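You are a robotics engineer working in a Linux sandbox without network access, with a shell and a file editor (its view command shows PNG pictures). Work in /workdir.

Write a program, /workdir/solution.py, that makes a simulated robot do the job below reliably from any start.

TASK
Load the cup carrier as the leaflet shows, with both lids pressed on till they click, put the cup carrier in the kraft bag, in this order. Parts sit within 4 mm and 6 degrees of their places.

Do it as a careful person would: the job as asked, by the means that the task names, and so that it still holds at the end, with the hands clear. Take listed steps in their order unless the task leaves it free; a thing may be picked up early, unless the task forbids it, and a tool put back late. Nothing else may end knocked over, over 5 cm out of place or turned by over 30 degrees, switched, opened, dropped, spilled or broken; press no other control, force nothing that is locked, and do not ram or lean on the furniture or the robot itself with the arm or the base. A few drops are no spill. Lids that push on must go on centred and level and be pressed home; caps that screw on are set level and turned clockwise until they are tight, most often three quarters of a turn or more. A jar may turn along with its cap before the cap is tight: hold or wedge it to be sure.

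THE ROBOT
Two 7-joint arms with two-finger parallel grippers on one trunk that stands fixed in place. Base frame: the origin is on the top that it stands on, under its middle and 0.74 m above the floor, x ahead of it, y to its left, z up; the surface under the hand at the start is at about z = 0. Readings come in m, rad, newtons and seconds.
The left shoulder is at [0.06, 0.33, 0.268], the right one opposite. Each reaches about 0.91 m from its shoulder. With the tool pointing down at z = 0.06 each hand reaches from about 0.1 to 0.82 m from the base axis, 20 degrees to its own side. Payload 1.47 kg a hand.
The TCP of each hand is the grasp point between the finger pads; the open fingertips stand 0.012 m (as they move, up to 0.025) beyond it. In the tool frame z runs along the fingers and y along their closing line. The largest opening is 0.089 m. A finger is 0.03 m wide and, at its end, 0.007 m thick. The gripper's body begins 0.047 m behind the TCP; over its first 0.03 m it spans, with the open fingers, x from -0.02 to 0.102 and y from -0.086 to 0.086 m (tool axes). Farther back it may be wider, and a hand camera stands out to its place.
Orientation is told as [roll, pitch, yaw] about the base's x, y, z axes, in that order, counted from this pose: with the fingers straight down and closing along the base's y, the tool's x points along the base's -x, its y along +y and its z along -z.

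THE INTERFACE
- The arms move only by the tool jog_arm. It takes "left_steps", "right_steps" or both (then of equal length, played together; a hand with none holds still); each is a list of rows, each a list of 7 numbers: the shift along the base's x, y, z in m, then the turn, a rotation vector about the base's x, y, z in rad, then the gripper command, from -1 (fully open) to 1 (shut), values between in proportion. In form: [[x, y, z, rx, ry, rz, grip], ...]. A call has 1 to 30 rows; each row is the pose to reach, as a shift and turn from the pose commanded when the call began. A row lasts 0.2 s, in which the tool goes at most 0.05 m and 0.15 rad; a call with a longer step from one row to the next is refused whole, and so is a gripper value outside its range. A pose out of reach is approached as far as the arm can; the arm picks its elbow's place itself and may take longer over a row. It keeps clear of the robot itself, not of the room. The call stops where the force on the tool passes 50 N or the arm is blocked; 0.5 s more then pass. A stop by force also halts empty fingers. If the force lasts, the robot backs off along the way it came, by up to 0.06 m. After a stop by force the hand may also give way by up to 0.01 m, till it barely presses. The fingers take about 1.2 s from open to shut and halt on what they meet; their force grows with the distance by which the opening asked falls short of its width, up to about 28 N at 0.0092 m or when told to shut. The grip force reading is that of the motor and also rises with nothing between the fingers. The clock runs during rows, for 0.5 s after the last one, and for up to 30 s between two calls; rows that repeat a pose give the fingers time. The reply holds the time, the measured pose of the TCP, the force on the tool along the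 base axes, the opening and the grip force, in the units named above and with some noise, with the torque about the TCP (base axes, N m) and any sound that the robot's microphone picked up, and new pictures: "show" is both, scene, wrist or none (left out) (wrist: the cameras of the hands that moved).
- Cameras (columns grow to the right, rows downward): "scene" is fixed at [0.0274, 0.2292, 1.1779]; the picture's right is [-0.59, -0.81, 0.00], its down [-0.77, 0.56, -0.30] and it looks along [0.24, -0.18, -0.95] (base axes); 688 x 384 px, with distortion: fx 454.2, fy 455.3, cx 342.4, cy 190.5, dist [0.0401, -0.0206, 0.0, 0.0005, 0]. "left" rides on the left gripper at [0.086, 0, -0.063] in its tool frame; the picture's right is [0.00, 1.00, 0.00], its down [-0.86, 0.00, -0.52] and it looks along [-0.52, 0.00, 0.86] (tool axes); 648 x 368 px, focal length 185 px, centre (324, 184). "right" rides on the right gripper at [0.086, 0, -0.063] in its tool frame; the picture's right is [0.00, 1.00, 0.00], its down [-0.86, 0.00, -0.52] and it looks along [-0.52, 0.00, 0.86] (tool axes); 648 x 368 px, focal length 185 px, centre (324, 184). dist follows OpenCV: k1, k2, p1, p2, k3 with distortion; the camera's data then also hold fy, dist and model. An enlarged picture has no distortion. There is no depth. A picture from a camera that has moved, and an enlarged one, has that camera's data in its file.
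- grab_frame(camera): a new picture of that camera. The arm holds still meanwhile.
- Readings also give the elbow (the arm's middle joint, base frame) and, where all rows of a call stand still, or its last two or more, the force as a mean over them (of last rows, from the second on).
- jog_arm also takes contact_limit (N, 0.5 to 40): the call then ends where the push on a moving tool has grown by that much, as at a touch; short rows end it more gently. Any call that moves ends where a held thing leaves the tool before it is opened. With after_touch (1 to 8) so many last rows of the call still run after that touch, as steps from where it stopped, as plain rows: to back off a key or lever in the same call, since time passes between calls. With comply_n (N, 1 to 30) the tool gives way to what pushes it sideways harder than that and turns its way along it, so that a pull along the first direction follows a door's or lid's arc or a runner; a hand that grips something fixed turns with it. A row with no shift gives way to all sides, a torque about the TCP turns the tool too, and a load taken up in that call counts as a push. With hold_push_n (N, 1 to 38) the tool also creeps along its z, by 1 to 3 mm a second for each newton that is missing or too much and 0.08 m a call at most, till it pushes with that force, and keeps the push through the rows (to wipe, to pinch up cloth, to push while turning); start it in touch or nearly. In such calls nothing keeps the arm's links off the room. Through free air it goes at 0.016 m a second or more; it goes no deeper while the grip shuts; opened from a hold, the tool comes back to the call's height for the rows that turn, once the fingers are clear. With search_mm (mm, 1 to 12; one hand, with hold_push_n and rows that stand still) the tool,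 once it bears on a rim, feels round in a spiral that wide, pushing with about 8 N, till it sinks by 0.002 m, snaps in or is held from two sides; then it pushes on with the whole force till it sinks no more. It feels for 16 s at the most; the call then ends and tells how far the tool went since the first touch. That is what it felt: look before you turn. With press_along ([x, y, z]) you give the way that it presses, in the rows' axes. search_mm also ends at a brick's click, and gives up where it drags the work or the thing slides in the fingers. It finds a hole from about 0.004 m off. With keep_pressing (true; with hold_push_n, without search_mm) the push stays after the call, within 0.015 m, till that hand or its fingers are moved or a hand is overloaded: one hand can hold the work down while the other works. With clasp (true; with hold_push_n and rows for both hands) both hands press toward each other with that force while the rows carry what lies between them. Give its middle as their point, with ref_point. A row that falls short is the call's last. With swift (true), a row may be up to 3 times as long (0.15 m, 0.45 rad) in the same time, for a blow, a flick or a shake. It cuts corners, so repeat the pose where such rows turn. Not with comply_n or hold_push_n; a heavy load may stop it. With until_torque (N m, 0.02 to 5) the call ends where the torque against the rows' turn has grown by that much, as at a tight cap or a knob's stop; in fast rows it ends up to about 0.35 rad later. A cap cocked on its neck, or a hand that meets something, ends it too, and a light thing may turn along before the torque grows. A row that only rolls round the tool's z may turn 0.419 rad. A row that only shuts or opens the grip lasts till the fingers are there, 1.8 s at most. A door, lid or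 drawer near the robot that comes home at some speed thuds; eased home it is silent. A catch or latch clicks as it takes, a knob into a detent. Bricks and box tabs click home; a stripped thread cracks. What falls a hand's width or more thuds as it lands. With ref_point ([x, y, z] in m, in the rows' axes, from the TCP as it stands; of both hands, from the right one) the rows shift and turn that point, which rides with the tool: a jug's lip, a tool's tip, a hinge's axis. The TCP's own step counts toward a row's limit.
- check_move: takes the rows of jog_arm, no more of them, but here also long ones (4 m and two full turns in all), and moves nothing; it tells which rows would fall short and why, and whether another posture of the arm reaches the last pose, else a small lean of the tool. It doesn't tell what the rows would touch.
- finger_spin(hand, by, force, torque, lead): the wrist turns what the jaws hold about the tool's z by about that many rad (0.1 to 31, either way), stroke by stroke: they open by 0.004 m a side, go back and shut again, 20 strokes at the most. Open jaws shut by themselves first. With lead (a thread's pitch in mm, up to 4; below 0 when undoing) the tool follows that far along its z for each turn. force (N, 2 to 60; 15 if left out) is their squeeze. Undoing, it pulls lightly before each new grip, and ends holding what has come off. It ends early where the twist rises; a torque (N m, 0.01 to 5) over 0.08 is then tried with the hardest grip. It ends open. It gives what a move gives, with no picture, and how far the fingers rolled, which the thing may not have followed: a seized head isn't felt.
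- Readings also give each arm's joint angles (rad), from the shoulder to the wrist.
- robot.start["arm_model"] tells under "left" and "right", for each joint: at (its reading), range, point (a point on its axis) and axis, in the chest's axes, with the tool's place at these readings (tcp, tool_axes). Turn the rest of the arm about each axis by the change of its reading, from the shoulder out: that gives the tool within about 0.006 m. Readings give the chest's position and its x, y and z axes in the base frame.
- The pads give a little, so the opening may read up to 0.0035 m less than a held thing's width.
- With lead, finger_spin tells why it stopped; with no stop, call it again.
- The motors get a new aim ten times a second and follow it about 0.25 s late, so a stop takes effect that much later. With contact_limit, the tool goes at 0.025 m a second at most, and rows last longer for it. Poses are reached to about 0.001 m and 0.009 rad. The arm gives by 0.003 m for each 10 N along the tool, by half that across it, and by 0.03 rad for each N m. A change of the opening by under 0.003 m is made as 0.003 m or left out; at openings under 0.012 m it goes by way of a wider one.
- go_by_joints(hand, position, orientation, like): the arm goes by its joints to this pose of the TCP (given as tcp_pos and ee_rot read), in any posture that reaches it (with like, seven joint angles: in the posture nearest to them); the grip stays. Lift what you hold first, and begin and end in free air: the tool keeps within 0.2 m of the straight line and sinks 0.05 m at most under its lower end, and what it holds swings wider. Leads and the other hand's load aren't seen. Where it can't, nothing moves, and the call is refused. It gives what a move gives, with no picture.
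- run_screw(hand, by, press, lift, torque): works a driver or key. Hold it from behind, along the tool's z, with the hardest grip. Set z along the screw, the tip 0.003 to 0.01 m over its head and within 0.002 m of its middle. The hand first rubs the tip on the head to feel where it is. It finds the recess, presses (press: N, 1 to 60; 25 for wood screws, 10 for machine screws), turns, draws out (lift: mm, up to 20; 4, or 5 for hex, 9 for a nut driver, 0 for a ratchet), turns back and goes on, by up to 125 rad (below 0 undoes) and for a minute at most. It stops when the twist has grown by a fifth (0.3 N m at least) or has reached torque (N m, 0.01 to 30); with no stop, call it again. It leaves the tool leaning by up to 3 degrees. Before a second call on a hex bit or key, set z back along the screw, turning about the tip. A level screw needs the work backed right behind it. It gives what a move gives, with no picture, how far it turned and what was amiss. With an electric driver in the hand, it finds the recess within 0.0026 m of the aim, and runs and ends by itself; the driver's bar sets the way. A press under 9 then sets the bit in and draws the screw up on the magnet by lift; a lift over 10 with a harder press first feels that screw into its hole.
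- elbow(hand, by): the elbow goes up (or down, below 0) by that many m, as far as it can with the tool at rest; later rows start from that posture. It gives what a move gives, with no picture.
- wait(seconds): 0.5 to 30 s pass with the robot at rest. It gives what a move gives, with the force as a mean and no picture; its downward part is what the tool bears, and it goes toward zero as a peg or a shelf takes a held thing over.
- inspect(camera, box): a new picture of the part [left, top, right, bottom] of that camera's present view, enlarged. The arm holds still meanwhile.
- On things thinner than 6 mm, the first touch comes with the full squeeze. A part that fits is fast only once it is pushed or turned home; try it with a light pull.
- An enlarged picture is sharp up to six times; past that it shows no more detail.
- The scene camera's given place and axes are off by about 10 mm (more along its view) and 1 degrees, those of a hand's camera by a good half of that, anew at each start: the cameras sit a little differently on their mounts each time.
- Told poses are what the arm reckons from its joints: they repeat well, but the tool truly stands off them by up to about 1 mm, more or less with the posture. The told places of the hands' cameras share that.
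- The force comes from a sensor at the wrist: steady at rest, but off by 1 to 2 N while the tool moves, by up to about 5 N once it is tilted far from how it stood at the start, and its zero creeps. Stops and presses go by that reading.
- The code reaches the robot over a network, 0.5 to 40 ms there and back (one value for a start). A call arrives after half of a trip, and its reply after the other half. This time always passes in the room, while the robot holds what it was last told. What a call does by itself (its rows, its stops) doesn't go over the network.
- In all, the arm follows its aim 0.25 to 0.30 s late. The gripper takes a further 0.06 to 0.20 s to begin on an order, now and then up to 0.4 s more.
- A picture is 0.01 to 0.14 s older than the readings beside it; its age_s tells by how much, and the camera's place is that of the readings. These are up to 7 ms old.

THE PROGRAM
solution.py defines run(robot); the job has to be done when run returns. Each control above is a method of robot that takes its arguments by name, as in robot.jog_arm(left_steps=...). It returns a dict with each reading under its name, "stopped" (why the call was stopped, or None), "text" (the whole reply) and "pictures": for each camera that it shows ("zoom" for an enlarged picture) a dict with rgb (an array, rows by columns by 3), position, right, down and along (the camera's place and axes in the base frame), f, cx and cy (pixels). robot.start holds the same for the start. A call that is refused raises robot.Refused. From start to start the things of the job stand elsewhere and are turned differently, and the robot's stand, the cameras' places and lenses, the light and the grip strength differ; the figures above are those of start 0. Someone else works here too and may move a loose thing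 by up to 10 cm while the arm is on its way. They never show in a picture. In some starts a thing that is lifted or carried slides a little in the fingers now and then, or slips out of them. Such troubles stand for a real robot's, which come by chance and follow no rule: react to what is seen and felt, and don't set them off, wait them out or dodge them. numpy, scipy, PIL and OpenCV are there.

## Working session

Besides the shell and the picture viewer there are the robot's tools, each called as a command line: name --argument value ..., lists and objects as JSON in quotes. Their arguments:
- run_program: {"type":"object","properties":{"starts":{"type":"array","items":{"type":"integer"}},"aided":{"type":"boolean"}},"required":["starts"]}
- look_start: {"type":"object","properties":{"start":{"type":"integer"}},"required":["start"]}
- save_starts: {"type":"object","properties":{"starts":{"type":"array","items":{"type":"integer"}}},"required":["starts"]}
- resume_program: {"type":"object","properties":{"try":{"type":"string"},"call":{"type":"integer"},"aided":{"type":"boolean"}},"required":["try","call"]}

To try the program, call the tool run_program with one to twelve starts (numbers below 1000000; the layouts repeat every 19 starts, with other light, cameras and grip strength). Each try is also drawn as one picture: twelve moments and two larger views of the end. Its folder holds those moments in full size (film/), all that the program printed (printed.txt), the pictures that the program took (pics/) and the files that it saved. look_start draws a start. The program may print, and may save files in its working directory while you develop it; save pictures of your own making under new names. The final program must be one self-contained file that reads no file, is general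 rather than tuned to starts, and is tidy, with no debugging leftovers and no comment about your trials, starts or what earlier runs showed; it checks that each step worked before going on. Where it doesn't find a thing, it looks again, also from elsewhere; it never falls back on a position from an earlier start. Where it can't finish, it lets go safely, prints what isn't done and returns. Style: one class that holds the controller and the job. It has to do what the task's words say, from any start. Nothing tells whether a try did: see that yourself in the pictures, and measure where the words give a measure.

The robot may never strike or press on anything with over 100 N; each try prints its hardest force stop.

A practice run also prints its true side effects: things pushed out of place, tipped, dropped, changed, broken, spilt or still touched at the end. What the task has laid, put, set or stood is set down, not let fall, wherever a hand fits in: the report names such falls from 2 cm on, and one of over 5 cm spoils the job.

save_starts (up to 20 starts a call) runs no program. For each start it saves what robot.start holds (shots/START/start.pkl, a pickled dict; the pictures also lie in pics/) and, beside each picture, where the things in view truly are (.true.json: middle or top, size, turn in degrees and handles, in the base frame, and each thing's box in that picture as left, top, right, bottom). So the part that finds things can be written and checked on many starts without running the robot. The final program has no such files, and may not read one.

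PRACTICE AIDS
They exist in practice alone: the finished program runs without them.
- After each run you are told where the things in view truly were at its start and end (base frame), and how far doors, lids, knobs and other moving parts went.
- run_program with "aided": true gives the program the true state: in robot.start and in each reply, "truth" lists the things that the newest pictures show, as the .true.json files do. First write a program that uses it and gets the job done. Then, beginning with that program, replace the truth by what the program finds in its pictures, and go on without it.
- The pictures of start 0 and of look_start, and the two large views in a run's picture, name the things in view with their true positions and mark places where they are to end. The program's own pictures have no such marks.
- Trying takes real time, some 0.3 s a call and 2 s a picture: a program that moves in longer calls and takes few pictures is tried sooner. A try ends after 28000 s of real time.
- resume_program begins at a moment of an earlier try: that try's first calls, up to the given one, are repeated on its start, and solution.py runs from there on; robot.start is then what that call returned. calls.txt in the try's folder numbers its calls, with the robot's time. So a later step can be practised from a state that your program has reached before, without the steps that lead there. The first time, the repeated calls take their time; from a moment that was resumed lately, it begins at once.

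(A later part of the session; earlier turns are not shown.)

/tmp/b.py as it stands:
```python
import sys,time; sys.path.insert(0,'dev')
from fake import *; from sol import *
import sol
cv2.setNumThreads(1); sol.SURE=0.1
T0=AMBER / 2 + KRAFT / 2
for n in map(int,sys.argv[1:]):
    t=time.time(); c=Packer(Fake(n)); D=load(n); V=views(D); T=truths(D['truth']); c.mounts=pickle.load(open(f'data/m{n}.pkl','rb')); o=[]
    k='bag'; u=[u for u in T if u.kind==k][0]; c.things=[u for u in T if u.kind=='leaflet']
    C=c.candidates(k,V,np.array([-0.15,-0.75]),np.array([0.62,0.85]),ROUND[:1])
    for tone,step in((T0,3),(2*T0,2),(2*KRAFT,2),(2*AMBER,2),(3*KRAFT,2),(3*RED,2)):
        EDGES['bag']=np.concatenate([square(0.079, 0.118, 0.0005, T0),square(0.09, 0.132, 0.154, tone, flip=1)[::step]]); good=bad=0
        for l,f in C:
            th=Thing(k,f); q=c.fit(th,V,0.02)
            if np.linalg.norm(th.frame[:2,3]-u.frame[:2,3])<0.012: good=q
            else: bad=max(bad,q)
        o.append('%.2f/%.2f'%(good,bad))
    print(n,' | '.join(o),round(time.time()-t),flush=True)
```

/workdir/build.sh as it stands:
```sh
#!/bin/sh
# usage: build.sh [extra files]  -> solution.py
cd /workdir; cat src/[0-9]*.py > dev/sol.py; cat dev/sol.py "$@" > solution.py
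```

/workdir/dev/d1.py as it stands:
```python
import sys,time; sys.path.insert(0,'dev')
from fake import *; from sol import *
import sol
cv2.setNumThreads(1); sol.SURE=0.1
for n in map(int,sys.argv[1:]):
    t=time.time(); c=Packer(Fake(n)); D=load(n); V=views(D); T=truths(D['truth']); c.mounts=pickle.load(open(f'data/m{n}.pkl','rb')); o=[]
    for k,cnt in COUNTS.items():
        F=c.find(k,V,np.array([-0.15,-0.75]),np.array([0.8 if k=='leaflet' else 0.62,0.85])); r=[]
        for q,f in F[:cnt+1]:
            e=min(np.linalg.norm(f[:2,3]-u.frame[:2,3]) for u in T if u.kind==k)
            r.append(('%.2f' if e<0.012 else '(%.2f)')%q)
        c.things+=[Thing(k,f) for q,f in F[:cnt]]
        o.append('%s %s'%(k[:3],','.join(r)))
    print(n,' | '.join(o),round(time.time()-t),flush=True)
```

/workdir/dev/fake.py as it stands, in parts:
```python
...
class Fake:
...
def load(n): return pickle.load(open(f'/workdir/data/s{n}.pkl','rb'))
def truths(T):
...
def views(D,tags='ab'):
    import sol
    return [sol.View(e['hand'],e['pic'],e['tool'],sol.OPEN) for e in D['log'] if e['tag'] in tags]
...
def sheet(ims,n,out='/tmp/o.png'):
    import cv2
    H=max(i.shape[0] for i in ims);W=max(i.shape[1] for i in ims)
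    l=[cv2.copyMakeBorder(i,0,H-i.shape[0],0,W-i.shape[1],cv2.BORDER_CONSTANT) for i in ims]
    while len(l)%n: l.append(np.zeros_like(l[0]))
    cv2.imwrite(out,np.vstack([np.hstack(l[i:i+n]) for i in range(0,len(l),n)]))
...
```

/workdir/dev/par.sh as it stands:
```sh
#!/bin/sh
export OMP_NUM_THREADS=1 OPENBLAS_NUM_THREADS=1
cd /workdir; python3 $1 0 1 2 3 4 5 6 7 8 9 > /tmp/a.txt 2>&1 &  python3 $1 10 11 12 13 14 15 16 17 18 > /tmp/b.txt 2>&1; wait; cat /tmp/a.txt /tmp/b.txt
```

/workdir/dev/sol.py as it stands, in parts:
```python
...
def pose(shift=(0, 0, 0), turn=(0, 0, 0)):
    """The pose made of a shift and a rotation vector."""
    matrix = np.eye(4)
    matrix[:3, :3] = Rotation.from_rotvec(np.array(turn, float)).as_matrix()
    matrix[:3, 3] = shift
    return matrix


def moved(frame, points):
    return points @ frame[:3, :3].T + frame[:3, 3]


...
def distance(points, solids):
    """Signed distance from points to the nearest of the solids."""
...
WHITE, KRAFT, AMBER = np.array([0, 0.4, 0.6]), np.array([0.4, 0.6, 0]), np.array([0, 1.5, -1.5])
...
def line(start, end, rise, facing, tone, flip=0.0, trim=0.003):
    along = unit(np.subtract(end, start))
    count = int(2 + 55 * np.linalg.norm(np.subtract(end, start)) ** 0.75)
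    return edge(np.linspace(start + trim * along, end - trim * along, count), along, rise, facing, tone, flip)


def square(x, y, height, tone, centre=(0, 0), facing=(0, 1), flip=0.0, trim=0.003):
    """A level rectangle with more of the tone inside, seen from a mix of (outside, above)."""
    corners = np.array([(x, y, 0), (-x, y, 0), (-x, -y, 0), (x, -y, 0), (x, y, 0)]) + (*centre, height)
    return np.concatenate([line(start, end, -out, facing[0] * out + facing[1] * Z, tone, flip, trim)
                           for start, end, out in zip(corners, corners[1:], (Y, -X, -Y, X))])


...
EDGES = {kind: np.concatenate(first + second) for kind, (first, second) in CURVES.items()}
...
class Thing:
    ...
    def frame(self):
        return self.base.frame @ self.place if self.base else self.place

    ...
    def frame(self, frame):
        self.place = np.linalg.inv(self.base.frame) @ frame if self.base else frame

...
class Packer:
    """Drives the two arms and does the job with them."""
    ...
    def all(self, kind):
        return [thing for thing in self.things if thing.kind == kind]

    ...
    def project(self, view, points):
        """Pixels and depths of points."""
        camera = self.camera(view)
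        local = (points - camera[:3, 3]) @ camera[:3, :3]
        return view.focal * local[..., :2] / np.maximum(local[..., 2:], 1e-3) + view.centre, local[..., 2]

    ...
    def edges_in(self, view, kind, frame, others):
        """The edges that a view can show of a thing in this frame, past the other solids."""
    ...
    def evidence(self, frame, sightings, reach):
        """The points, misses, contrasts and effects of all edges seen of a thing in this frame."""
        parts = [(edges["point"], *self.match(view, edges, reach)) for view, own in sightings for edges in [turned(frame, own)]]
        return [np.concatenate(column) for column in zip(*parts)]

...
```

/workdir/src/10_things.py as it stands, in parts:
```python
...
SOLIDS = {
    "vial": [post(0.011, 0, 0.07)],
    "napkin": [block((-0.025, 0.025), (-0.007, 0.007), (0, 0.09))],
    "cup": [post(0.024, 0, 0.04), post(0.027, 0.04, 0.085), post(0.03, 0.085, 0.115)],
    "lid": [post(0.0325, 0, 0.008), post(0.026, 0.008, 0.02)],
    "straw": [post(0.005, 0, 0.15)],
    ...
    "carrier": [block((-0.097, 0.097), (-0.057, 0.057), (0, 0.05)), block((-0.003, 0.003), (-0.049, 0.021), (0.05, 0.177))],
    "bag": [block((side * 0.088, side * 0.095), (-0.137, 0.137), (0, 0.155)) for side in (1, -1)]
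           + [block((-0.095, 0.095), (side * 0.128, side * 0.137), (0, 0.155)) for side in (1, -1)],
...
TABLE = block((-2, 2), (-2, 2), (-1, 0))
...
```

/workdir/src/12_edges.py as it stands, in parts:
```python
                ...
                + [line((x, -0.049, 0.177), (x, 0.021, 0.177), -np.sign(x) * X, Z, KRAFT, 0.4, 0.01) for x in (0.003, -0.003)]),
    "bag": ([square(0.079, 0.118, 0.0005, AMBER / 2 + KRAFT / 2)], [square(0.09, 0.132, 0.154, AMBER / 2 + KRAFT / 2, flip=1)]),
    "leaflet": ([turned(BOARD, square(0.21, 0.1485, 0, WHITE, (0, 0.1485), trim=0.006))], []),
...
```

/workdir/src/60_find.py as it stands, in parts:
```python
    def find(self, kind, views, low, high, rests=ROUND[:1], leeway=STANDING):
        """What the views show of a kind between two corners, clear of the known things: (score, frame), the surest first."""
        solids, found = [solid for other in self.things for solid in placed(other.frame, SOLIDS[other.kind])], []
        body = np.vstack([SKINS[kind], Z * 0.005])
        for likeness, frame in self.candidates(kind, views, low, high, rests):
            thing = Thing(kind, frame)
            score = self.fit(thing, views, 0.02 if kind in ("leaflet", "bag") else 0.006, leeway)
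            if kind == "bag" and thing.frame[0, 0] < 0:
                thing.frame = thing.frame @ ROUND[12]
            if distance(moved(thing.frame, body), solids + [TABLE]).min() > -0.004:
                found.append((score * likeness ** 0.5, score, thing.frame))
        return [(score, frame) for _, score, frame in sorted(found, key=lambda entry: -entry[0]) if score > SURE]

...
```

```bash
cd /workdir && cat > /tmp/bg.py <<'EOF'
import sys,time; sys.path.insert(0,'dev')
from fake import *; from sol import *
cv2.setNumThreads(1)
S=[]
for n in (1,12,5,16):
    c=Packer(Fake(n)); D=load(n); V=views(D); c.things=truths(D['truth']); c.mounts=pickle.load(open(f'data/m{n}.pkl','rb'))
    b=c.all('bag')[0]; S.append((c,V,b))
def score(e):
    EDGES['bag']=e; r=[]
    for c,V,b in S:
        si=[(v,c.edges_in(v,'bag',b.frame,[])) for v in V]; si=[(v,e) for v,e in si if len(e)>4]
        if not si: r.append(0); continue
        p,m,con,ef=c.evidence(b.frame,si,0.0015); r.append(np.mean(con*(np.abs(m)<np.maximum(0.0012*np.linalg.norm(ef,axis=1),0.8))))
    return np.mean(r)
SOLIDS['bag']=[]
for name,o,t,h0,L in(('+x',X,Y,0.09,0.12),('-x',-X,Y,0.09,0.12),('+y',Y,X,0.132,0.08),('-y',-Y,X,0.132,0.08)):
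    R=[(round(score(line(o*(h0+d)+t*L+Z*z,o*(h0+d)-t*L+Z*z,-o,Z,2*KRAFT,1)),2),round(h0+d,3),round(z,3)) for d in np.arange(-0.006,0.0061,0.002) for z in np.arange(0.146,0.162,0.003)]
    print(name,sorted(R)[::-1][:4])
c,V,b=S[0]; ims=[]
f=pose((b.frame[0,3]-0.231,b.frame[1,3]+0.989,0))
for v in sorted(V,key=lambda v:np.linalg.norm(c.project(v,f[None,:3,3])[0][0]-v.centre))[:2]:
    im=cv2.resize((255*(v.rgb[:,:,::-1]/255.)**0.7).astype(np.uint8),None,fx=1.3,fy=1.3,interpolation=cv2.INTER_CUBIC)
    for p in c.project(v,moved(f,square(0.079,0.118,0,KRAFT)['point']))[0]: cv2.circle(im,tuple(np.rint((p+.5)*1.3-.5).astype(int)),1,(0,255,0),-1)
    ims.append(im)
sheet(ims,2)
EOF
python3 /tmp/bg.py
```

```text
+x [(np.float64(0.41), np.float64(0.094), np.float64(0.161)), (np.float64(0.39), np.float64(0.094), np.float64(0.158)), (np.float64(0.37), np.float64(0.094), np.float64(0.155)), (np.float64(0.35), np.float64(0.096), np.float64(0.158))]
-x [(np.float64(0.59), np.float64(0.088), np.float64(0.161)), (np.float64(0.55), np.float64(0.09), np.float64(0.158)), (np.float64(0.51), np.float64(0.088), np.float64(0.158)), (np.float64(0.48), np.float64(0.09), np.float64(0.155))]
+y [(np.float64(0.52), np.float64(0.132), np.float64(0.161)), (np.float64(0.5), np.float64(0.132), np.float64(0.158)), (np.float64(0.47), np.float64(0.13), np.float64(0.158)), (np.float64(0.42), np.float64(0.134), np.float64(0.161))]
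-y [(np.float64(0.41), np.float64(0.134), np.float64(0.158)), (np.float64(0.38), np.float64(0.13), np.float64(0.161)), (np.float64(0.34), np.float64(0.132), np.float64(0.161)), (np.float64(0.34), np.float64(0.132), np.float64(0.158))]
```

View /tmp/o.png

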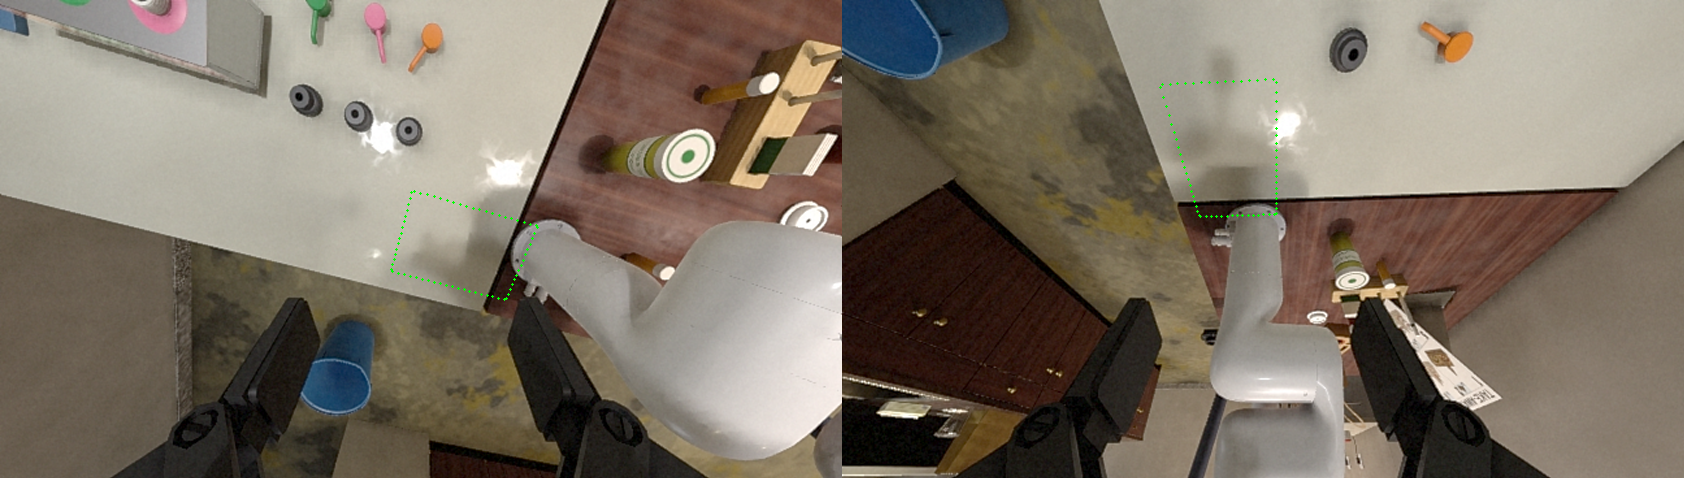

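```bash
cd /workdir && sed -i 's/(0, 0.155)) for side/(0, 0.16)) for side/g' src/10_things.py && ./build.sh dev/trace.py && sed -i 's/square(0.09, 0.132, 0.154, tone/square(0.0905, 0.132, 0.16, tone/; s/((T0,3),(2\*T0,2),(2\*KRAFT,2),(2\*AMBER,2),(3\*KRAFT,2),(3\*RED,2))/((KRAFT,2),(2*KRAFT,2),(2*KRAFT,1),(3*KRAFT,2),(3*KRAFT,1))/' /tmp/b.py && dev/par.sh /tmp/b.py
```

```text
0 0.53/0.23 | 0.58/0.25 | 0.57/0.20 | 0.61/0.27 | 0.60/0.22 2
1 0.36/0.26 | 0.39/0.29 | 0.38/0.23 | 0.42/0.31 | 0.41/0.26 2
2 0.54/0.15 | 0.58/0.22 | 0.54/0.23 | 0.60/0.26 | 0.57/0.27 2
3 0.51/0.12 | 0.55/0.17 | 0.52/0.16 | 0.57/0.20 | 0.54/0.20 2
4 0.48/0.15 | 0.53/0.20 | 0.49/0.21 | 0.55/0.25 | 0.52/0.23 2
5 0.59/0.21 | 0.63/0.24 | 0.60/0.19 | 0.65/0.25 | 0.64/0.21 2
6 0.49/0.22 | 0.54/0.24 | 0.52/0.20 | 0.56/0.26 | 0.55/0.22 2
7 0.58/0.16 | 0.62/0.22 | 0.60/0.21 | 0.64/0.27 | 0.63/0.26 2
8 0.58/0.25 | 0.64/0.27 | 0.61/0.22 | 0.66/0.29 | 0.65/0.26 2
9 0.54/0.25 | 0.60/0.27 | 0.55/0.23 | 0.63/0.29 | 0.59/0.28 2
10 0.61/0.25 | 0.66/0.28 | 0.66/0.23 | 0.69/0.30 | 0.70/0.26 2
11 0.60/0.16 | 0.64/0.23 | 0.59/0.23 | 0.66/0.28 | 0.62/0.28 2
12 0.59/0.28 | 0.66/0.32 | 0.64/0.25 | 0.69/0.34 | 0.68/0.31 2
13 0.48/0.19 | 0.52/0.22 | 0.50/0.22 | 0.54/0.29 | 0.53/0.27 2
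14 0.53/0.26 | 0.58/0.29 | 0.53/0.22 | 0.60/0.30 | 0.56/0.26 2
15 0.51/0.12 | 0.55/0.19 | 0.50/0.18 | 0.57/0.23 | 0.52/0.21 2
16 0.56/0.17 | 0.61/0.24 | 0.56/0.23 | 0.63/0.29 | 0.59/0.27 2
17 0.59/0.27 | 0.64/0.31 | 0.62/0.24 | 0.67/0.33 | 0.65/0.29 2
18 0.49/0.27 | 0.54/0.29 | 0.51/0.22 | 0.57/0.31 | 0.55/0.27 2
```

```bash
cd /workdir && sed -i 's|\[square(0.09, 0.132, 0.154, AMBER / 2 + KRAFT / 2, flip=1)\]|[square(0.0905, 0.132, 0.16, 3 * KRAFT, flip=1)]|' src/12_edges.py && grep -n '"bag"' src/12_edges.py && ./build.sh dev/trace.py
```

```text
92:    "bag": ([square(0.079, 0.118, 0.0005, AMBER / 2 + KRAFT / 2)], [square(0.0905, 0.132, 0.16, 3 * KRAFT, flip=1)]),
```

run_program --starts '[2,4,5,6,8,9,10,13]' --aided true

```text
start 2: the program ran to its end; ended at 187 s after 131 calls; force stops 0; side effects: none; picture: runs/022_start2/film.png
truly, at the start (base frame, m): cup carrier middle [0.355, 0.156, 0.089], turned 92.0 degrees; black tea cup middle [0.358, 0.468, 0.058], turned -86.0 degrees; syrup vial middle [0.149, 0.658, 0.035], turned 158.0 degrees; green tea cup middle [0.271, 0.47, 0.058], turned -2.0 degrees; syrup vial middle [0.083, 0.692, 0.035], turned 158.0 degrees; paper-wrapped straw middle [0.19, 0.447, 0.08], turned -117.0 degrees; paper-wrapped straw middle [0.145, 0.469, 0.08], turned -117.0 degrees; napkin bundle middle [0.078, 0.503, 0.05], turned 153.0 degrees; sip lid middle [0.236, 0.059, 0.01], turned -91.0 degrees; sip lid middle [0.146, 0.244, 0.01], turned 157.0 degrees; kraft bag middle [0.259, -0.11, 0.075]
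truly, at the end (base frame, m): cup carrier middle [0.355, 0.156, 0.089], turned 92.0 degrees; black tea cup middle [0.358, 0.468, 0.058], turned -86.0 degrees; syrup vial middle [0.149, 0.658, 0.035], turned 158.0 degrees; green tea cup middle [0.271, 0.47, 0.058], turned -2.0 degrees; syrup vial middle [0.083, 0.692, 0.035], turned 158.0 degrees; napkin bundle middle [0.078, 0.503, 0.05], turned 153.0 degrees; sip lid middle [0.236, 0.059, 0.01], turned -91.0 degrees; sip lid middle [0.146, 0.244, 0.01], turned 157.0 degrees; kraft bag middle [0.259, -0.11, 0.075]
Stopped, since these are not to be seen: leaflet. Not in place: vial, napkin, cup, lid, straw, carrier.

start 4: the program ran to its end; ended at 197 s after 133 calls; force stops 0; side effects: none; picture: runs/022_start4/film.png
truly, at the start (base frame, m): cup carrier middle [0.37, -0.136, 0.089], turned 51.0 degrees; black tea cup middle [0.064, -0.073, 0.058], turned -42.0 degrees; syrup vial middle [0.12, 0.086, 0.035], turned 19.0 degrees; green tea cup middle [0.211, -0.102, 0.058], turned -24.0 degrees; syrup vial middle [0.24, 0.066, 0.035], turned -78.0 degrees; paper-wrapped straw middle [0.043, 0.172, 0.08], turned -60.0 degrees; paper-wrapped straw middle [0.0, 0.147, 0.08], turned -60.0 degrees; napkin bundle middle [-0.064, 0.109, 0.05], turned -150.0 degrees; sip lid middle [0.292, -0.006, 0.01], turned -129.0 degrees; sip lid middle [0.158, 0.19, 0.01], turned -42.0 degrees; kraft bag middle [0.473, -0.319, 0.075]; leaflet middle [0.415, 0.233, 0.133], turned -43.0 degrees
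truly, at the end (base frame, m): cup carrier middle [0.37, -0.136, 0.089], turned 51.0 degrees; black tea cup middle [0.064, -0.073, 0.058], turned -42.0 degrees; syrup vial middle [0.12, 0.086, 0.035], turned 19.0 degrees; green tea cup middle [0.211, -0.102, 0.058], turned -24.0 degrees; syrup vial middle [0.24, 0.066, 0.035], turned -78.0 degrees; paper-wrapped straw middle [0.043, 0.172, 0.08], turned -60.0 degrees; paper-wrapped straw middle [0.0, 0.147, 0.08], turned -60.0 degrees; napkin bundle middle [-0.064, 0.109, 0.05], turned -150.0 degrees; sip lid middle [0.292, -0.006, 0.01], turned -129.0 degrees; sip lid middle [0.158, 0.19, 0.01], turned -42.0 degrees; kraft bag middle [0.473, -0.319, 0.075]
Stopped, since these are not to be seen: leaflet. Not in place: vial, napkin, cup, lid, straw, carrier.

start 5: the program ran to its end; ended at 192 s after 134 calls; force stops 0; side effects: none; picture: runs/022_start5/film.png
truly, at the start (base frame, m): cup carrier middle [0.347, -0.093, 0.089], turned -12.0 degrees; black tea cup middle [0.41, 0.303, 0.058], turned -78.0 degrees; syrup vial middle [0.353, 0.426, 0.035], turned 5.0 degrees; green tea cup middle [0.205, 0.323, 0.058], turned -161.0 degrees; syrup vial middle [0.111, 0.11, 0.035], turned -77.0 degrees; paper-wrapped straw middle [0.315, 0.193, 0.08], turned -94.0 degrees; paper-wrapped straw middle [0.265, 0.196, 0.08], turned -94.0 degrees; napkin bundle middle [0.19, 0.202, 0.05], turned 176.0 degrees; sip lid middle [0.2, 0.069, 0.01], turned 85.0 degrees; sip lid middle [0.335, 0.081, 0.01], turned -120.0 degrees; kraft bag middle [0.259, -0.41, 0.075]
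truly, at the end (base frame, m): cup carrier middle [0.347, -0.093, 0.089], turned -12.0 degrees; black tea cup middle [0.41, 0.303, 0.058], turned -78.0 degrees; syrup vial middle [0.353, 0.426, 0.035], turned 5.0 degrees; green tea cup middle [0.205, 0.323, 0.058], turned -161.0 degrees; syrup vial middle [0.111, 0.11, 0.035], turned -77.0 degrees; paper-wrapped straw middle [0.315, 0.193, 0.08], turned -94.0 degrees; paper-wrapped straw middle [0.265, 0.196, 0.08], turned -94.0 degrees; napkin bundle middle [0.19, 0.202, 0.05], turned 176.0 degrees; sip lid middle [0.2, 0.069, 0.01], turned 85.0 degrees; sip lid middle [0.335, 0.081, 0.01], turned -120.0 degrees; kraft bag middle [0.259, -0.41, 0.075]
Stopped, since these are not to be seen: leaflet. Not in place: vial, napkin, cup, lid, straw, carrier.

start 6: the program ran to its end; ended at 197 s after 133 calls; force stops 0; side effects: none; picture: runs/022_start6/film.png
truly, at the start (base frame, m): cup carrier middle [0.322, -0.068, 0.089], turned 141.0 degrees; black tea cup middle [0.285, 0.233, 0.058], turned -123.0 degrees; syrup vial middle [0.179, 0.235, 0.035], turned 143.0 degrees; green tea cup middle [0.388, 0.15, 0.058], turned -106.0 degrees; syrup vial middle [0.328, 0.443, 0.035], turned -121.0 degrees; paper-wrapped straw middle [0.33, 0.335, 0.08], turned -90.0 degrees; paper-wrapped straw middle [0.28, 0.335, 0.08], turned -90.0 degrees; napkin bundle middle [0.205, 0.335, 0.05], turned 180.0 degrees; sip lid middle [0.032, 0.184, 0.01], turned -131.0 degrees; sip lid middle [0.401, 0.264, 0.01], turned -3.0 degrees; kraft bag middle [0.259, -0.31, 0.075]
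truly, at the end (base frame, m): cup carrier middle [0.322, -0.068, 0.089], turned 141.0 degrees; black tea cup middle [0.285, 0.233, 0.058], turned -123.0 degrees; syrup vial middle [0.179, 0.235, 0.035], turned 143.0 degrees; green tea cup middle [0.388, 0.15, 0.058], turned -106.0 degrees; syrup vial middle [0.328, 0.443, 0.035], turned -121.0 degrees; paper-wrapped straw middle [0.33, 0.335, 0.08], turned -90.0 degrees; paper-wrapped straw middle [0.28, 0.335, 0.08], turned -90.0 degrees; napkin bundle middle [0.205, 0.335, 0.05], turned 180.0 degrees; sip lid middle [0.032, 0.184, 0.01], turned -131.0 degrees; sip lid middle [0.401, 0.264, 0.01], turned -3.0 degrees; kraft bag middle [0.259, -0.31, 0.075]
Stopped, since these are not to be seen: leaflet. Not in place: vial, napkin, cup, lid, straw, carrier.

start 8: the program ran to its end; ended at 195 s after 134 calls; force stops 0; side effects: none; picture: runs/022_start8/film.png
truly, at the start (base frame, m): cup carrier middle [0.325, -0.205, 0.089], turned -54.0 degrees; black tea cup middle [0.21, 0.291, 0.058], turned 32.0 degrees; syrup vial middle [0.416, 0.217, 0.035], turned 80.0 degrees; green tea cup middle [0.306, -0.016, 0.058], turned 8.0 degrees; syrup vial middle [0.415, 0.124, 0.035], turned 33.0 degrees; paper-wrapped straw middle [0.272, 0.17, 0.08], turned -102.0 degrees; paper-wrapped straw middle [0.223, 0.181, 0.08], turned -102.0 degrees; napkin bundle middle [0.15, 0.197, 0.05], turned 168.0 degrees; sip lid middle [0.164, -0.001, 0.01], turned 160.0 degrees; sip lid middle [0.29, 0.079, 0.01], turned -62.0 degrees; kraft bag middle [0.259, -0.46, 0.075]; leaflet middle [0.597, -0.086, 0.133], turned -87.0 degrees
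truly, at the end (base frame, m): cup carrier middle [0.325, -0.205, 0.089], turned -54.0 degrees; black tea cup middle [0.21, 0.291, 0.058], turned 32.0 degrees; syrup vial middle [0.416, 0.217, 0.035], turned 80.0 degrees; green tea cup middle [0.306, -0.016, 0.058], turned 8.0 degrees; syrup vial middle [0.415, 0.124, 0.035], turned 33.0 degrees; paper-wrapped straw middle [0.272, 0.17, 0.08], turned -102.0 degrees; paper-wrapped straw middle [0.223, 0.181, 0.08], turned -102.0 degrees; sip lid middle [0.164, -0.001, 0.01], turned 160.0 degrees; sip lid middle [0.29, 0.079, 0.01], turned -62.0 degrees; kraft bag middle [0.259, -0.46, 0.075]
Stopped, since these are not to be seen: leaflet. Not in place: vial, napkin, cup, lid, straw, carrier.

start 9: the program ran to its end; ended at 192 s after 134 calls; force stops 0; side effects: none; picture: runs/022_start9/film.png
truly, at the start (base frame, m): cup carrier middle [0.32, -0.163, 0.089], turned -18.0 degrees; black tea cup middle [0.13, 0.096, 0.058], turned 106.0 degrees; syrup vial middle [0.466, 0.288, 0.035], turned -145.0 degrees; green tea cup middle [0.272, 0.108, 0.058], turned 107.0 degrees; syrup vial middle [0.485, 0.233, 0.035], turned -135.0 degrees; paper-wrapped straw middle [0.317, 0.228, 0.08], turned -90.0 degrees; paper-wrapped straw middle [0.267, 0.228, 0.08], turned -90.0 degrees; napkin bundle middle [0.192, 0.228, 0.05], turned -180.0 degrees; sip lid middle [0.352, 0.336, 0.01], turned -130.0 degrees; sip lid middle [0.027, 0.226, 0.01], turned 107.0 degrees; kraft bag middle [0.259, -0.41, 0.075]
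truly, at the end (base frame, m): cup carrier middle [0.32, -0.163, 0.089], turned -18.0 degrees; black tea cup middle [0.13, 0.096, 0.058], turned 106.0 degrees; syrup vial middle [0.466, 0.288, 0.035], turned -145.0 degrees; green tea cup middle [0.272, 0.108, 0.058], turned 107.0 degrees; syrup vial middle [0.485, 0.233, 0.035], turned -135.0 degrees; paper-wrapped straw middle [0.317, 0.228, 0.08], turned -90.0 degrees; paper-wrapped straw middle [0.267, 0.228, 0.08], turned -90.0 degrees; napkin bundle middle [0.192, 0.228, 0.05], turned -180.0 degrees; sip lid middle [0.352, 0.336, 0.01], turned -130.0 degrees; sip lid middle [0.027, 0.226, 0.01], turned 107.0 degrees; kraft bag middle [0.259, -0.41, 0.075]
Stopped, since these are not to be seen: leaflet. Not in place: vial, napkin, cup, lid, straw, carrier.

start 10: the program ran to its end; ended at 192 s after 133 calls; force stops 0; side effects: none; picture: runs/022_start10/film.png
truly, at the start (base frame, m): cup carrier middle [0.189, -0.148, 0.089], turned 74.0 degrees; black tea cup middle [0.345, -0.001, 0.058], turned 6.0 degrees; syrup vial middle [0.166, 0.313, 0.035], turned 154.0 degrees; green tea cup middle [0.413, 0.236, 0.058], turned 28.0 degrees; syrup vial middle [0.106, 0.05, 0.035], turned 164.0 degrees; paper-wrapped straw middle [0.293, 0.249, 0.08], turned -85.0 degrees; paper-wrapped straw middle [0.243, 0.245, 0.08], turned -85.0 degrees; napkin bundle middle [0.168, 0.238, 0.05], turned -175.0 degrees; sip lid middle [0.326, 0.11, 0.01], turned 15.0 degrees; sip lid middle [0.396, 0.383, 0.01], turned -28.0 degrees; kraft bag middle [0.259, -0.41, 0.075]
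truly, at the end (base frame, m): cup carrier middle [0.189, -0.148, 0.089], turned 74.0 degrees; black tea cup middle [0.345, -0.001, 0.058], turned 6.0 degrees; syrup vial middle [0.166, 0.313, 0.035], turned 154.0 degrees; green tea cup middle [0.413, 0.236, 0.058], turned 28.0 degrees; syrup vial middle [0.106, 0.05, 0.035], turned 164.0 degrees; paper-wrapped straw middle [0.293, 0.249, 0.08], turned -85.0 degrees; paper-wrapped straw middle [0.243, 0.245, 0.08], turned -85.0 degrees; napkin bundle middle [0.168, 0.238, 0.05], turned -175.0 degrees; sip lid middle [0.326, 0.11, 0.01], turned 15.0 degrees; sip lid middle [0.396, 0.383, 0.01], turned -28.0 degrees; kraft bag middle [0.259, -0.41, 0.075]
Stopped, since these are not to be seen: leaflet. Not in place: vial, napkin, cup, lid, straw, carrier.

start 13: the program ran to its end; ended at 192 s after 133 calls; force stops 0; side effects: none; picture: runs/022_start13/film.png
truly, at the start (base frame, m): cup carrier middle [0.264, 0.013, 0.089], turned -171.0 degrees; black tea cup middle [0.386, 0.186, 0.058], turned -62.0 degrees; syrup vial middle [0.12, 0.574, 0.035], turned 135.0 degrees; green tea cup middle [0.26, 0.252, 0.058], turned -32.0 degrees; syrup vial middle [0.381, 0.425, 0.035], turned 130.0 degrees; paper-wrapped straw middle [0.287, 0.444, 0.08], turned -69.0 degrees; paper-wrapped straw middle [0.241, 0.426, 0.08], turned -69.0 degrees; napkin bundle middle [0.17, 0.399, 0.05], turned -159.0 degrees; sip lid middle [0.061, 0.158, 0.01], turned 154.0 degrees; sip lid middle [0.233, 0.561, 0.01], turned -73.0 degrees; kraft bag middle [0.259, -0.21, 0.075]
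truly, at the end (base frame, m): cup carrier middle [0.264, 0.013, 0.089], turned -171.0 degrees; black tea cup middle [0.386, 0.186, 0.058], turned -62.0 degrees; syrup vial middle [0.12, 0.574, 0.035], turned 135.0 degrees; green tea cup middle [0.26, 0.252, 0.058], turned -32.0 degrees; syrup vial middle [0.381, 0.425, 0.035], turned 130.0 degrees; paper-wrapped straw middle [0.287, 0.444, 0.08], turned -69.0 degrees; paper-wrapped straw middle [0.241, 0.426, 0.08], turned -69.0 degrees; napkin bundle middle [0.17, 0.399, 0.05], turned -159.0 degrees; sip lid middle [0.061, 0.158, 0.01], turned 154.0 degrees; sip lid middle [0.233, 0.561, 0.01], turned -73.0 degrees; kraft bag middle [0.259, -0.21, 0.075]
Stopped, since these are not to be seen: leaflet. Not in place: vial, napkin, cup, lid, straw, carrier.
```

```bash
cd /workdir && python3 - <<'EOF'
s=open('src/60_find.py').read() 
old="""            if distance(moved(thing.frame, body), solids + [TABLE]).min() > -0.004:"""
assert old in s
s=s.replace(old,"""            if min(distance(moved(thing.frame, body), solids).min(), moved(thing.frame, EDGES[kind]["point"])[:, 2].min()) > -0.004:""")
open('src/60_find.py','w').write(s)
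EOF
cat > dev/ed.py <<'EOF'
import glob
def rep(old,new,count=1):
    hits=[f for f in sorted(glob.glob('/workdir/src/*.py')) if old in open(f).read()]
    assert len(hits)==1,(hits,old)
    s=open(hits[0]).read(); assert count==0 or s.count(old)==count,(s.count(old),old)
    open(hits[0],'w').write(s.replace(old,new))
EOF
./build.sh dev/trace.py; python3 dev/d1.py 1 4
```

```text
1 lea 0.47,(0.21) | bag 0.41,(0.25) | car 0.52,(0.23) | sta 0.54 | cup 0.63,0.51 | lid 0.49,0.43,(0.11) | via 0.58,0.59 7
4 lea 0.47,(0.12) | bag 0.52,(0.18) | car 0.66 | sta 0.62 | cup 0.70,0.70 | lid 0.61,0.56,(0.19) | via 0.77,0.72 6
```

run_program --starts '[2,10]' --aided true

```text
start 2: the program ran to its end; ended at 621 s after 516 calls; force stops 0; side effects: none; picture: runs/023_start2/film.png
truly, at the start (base frame, m): cup carrier middle [0.355, 0.156, 0.089], turned 92.0 degrees; black tea cup middle [0.358, 0.468, 0.058], turned -86.0 degrees; syrup vial middle [0.149, 0.658, 0.035], turned 158.0 degrees; green tea cup middle [0.271, 0.47, 0.058], turned -2.0 degrees; syrup vial middle [0.083, 0.692, 0.035], turned 158.0 degrees; paper-wrapped straw middle [0.19, 0.447, 0.08], turned -117.0 degrees; paper-wrapped straw middle [0.145, 0.469, 0.08], turned -117.0 degrees; napkin bundle middle [0.078, 0.503, 0.05], turned 153.0 degrees; sip lid middle [0.236, 0.059, 0.01], turned -91.0 degrees; sip lid middle [0.146, 0.244, 0.01], turned 157.0 degrees; kraft bag middle [0.259, -0.11, 0.075]
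truly, at the end (base frame, m): cup carrier middle [0.255, -0.11, 0.089], turned 89.0 degrees; black tea cup middle [0.272, -0.161, 0.07], turned 133.0 degrees; syrup vial middle [0.218, -0.159, 0.047], turned -158.0 degrees; green tea cup middle [0.272, -0.058, 0.07], turned 133.0 degrees; syrup vial middle [0.219, -0.06, 0.047], turned 130.0 degrees; paper-wrapped straw middle [0.22, -0.185, 0.087], turned -16.0 degrees; paper-wrapped straw middle [0.214, -0.029, 0.087], turned 134.0 degrees; napkin bundle middle [0.217, -0.109, 0.057], turned -90.0 degrees; sip lid middle [0.272, -0.161, 0.132], turned 104.0 degrees; sip lid middle [0.272, -0.058, 0.132], turned -27.0 degrees; kraft bag middle [0.256, -0.111, 0.075]
truly, parts that move: light switch rocker turns from -7 (shut) to 7 (open) degrees: 7 at the start, 7 to 7 on the way, 7 at the end
shifted carrier 188
find again cup 235
find again straw 489
Stopped, since no hand can bring a cup to its place. Not in place: cup, cup, straw, straw.

start 10: the program ran to its end; ended at 262 s after 232 calls; force stops 0; side effects: none; picture: runs/023_start10/film.png
truly, at the start (base frame, m): cup carrier middle [0.189, -0.148, 0.089], turned 74.0 degrees; black tea cup middle [0.345, -0.001, 0.058], turned 6.0 degrees; syrup vial middle [0.166, 0.313, 0.035], turned 154.0 degrees; green tea cup middle [0.413, 0.236, 0.058], turned 28.0 degrees; syrup vial middle [0.106, 0.05, 0.035], turned 164.0 degrees; paper-wrapped straw middle [0.293, 0.249, 0.08], turned -85.0 degrees; paper-wrapped straw middle [0.243, 0.245, 0.08], turned -85.0 degrees; napkin bundle middle [0.168, 0.238, 0.05], turned -175.0 degrees; sip lid middle [0.326, 0.11, 0.01], turned 15.0 degrees; sip lid middle [0.396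, 0.383, 0.01], turned -28.0 degrees; kraft bag middle [0.259, -0.41, 0.075]
truly, at the end (base frame, m): cup carrier middle [0.189, -0.148, 0.089], turned 74.0 degrees; black tea cup middle [0.345, -0.001, 0.058], turned 6.0 degrees; syrup vial middle [0.166, 0.313, 0.035], turned 154.0 degrees; green tea cup middle [0.413, 0.236, 0.058], turned 28.0 degrees; syrup vial middle [0.167, -0.091, 0.047], turned 27.0 degrees; paper-wrapped straw middle [0.293, 0.249, 0.08], turned -85.0 degrees; paper-wrapped straw middle [0.243, 0.245, 0.08], turned -85.0 degrees; napkin bundle middle [0.168, 0.238, 0.05], turned -175.0 degrees; sip lid middle [0.326, 0.11, 0.01], turned 15.0 degrees; sip lid middle [0.396, 0.383, 0.01], turned -28.0 degrees; kraft bag middle [0.259, -0.41, 0.075]
not taken vial 138
not taken vial 156
find again vial 156
not taken vial 193
not taken vial 210
find again vial 210
Stopped, since no hand can bring a vial to its place. Not in place: vial, napkin, cup, cup, lid, lid, straw, straw, carrier.
```

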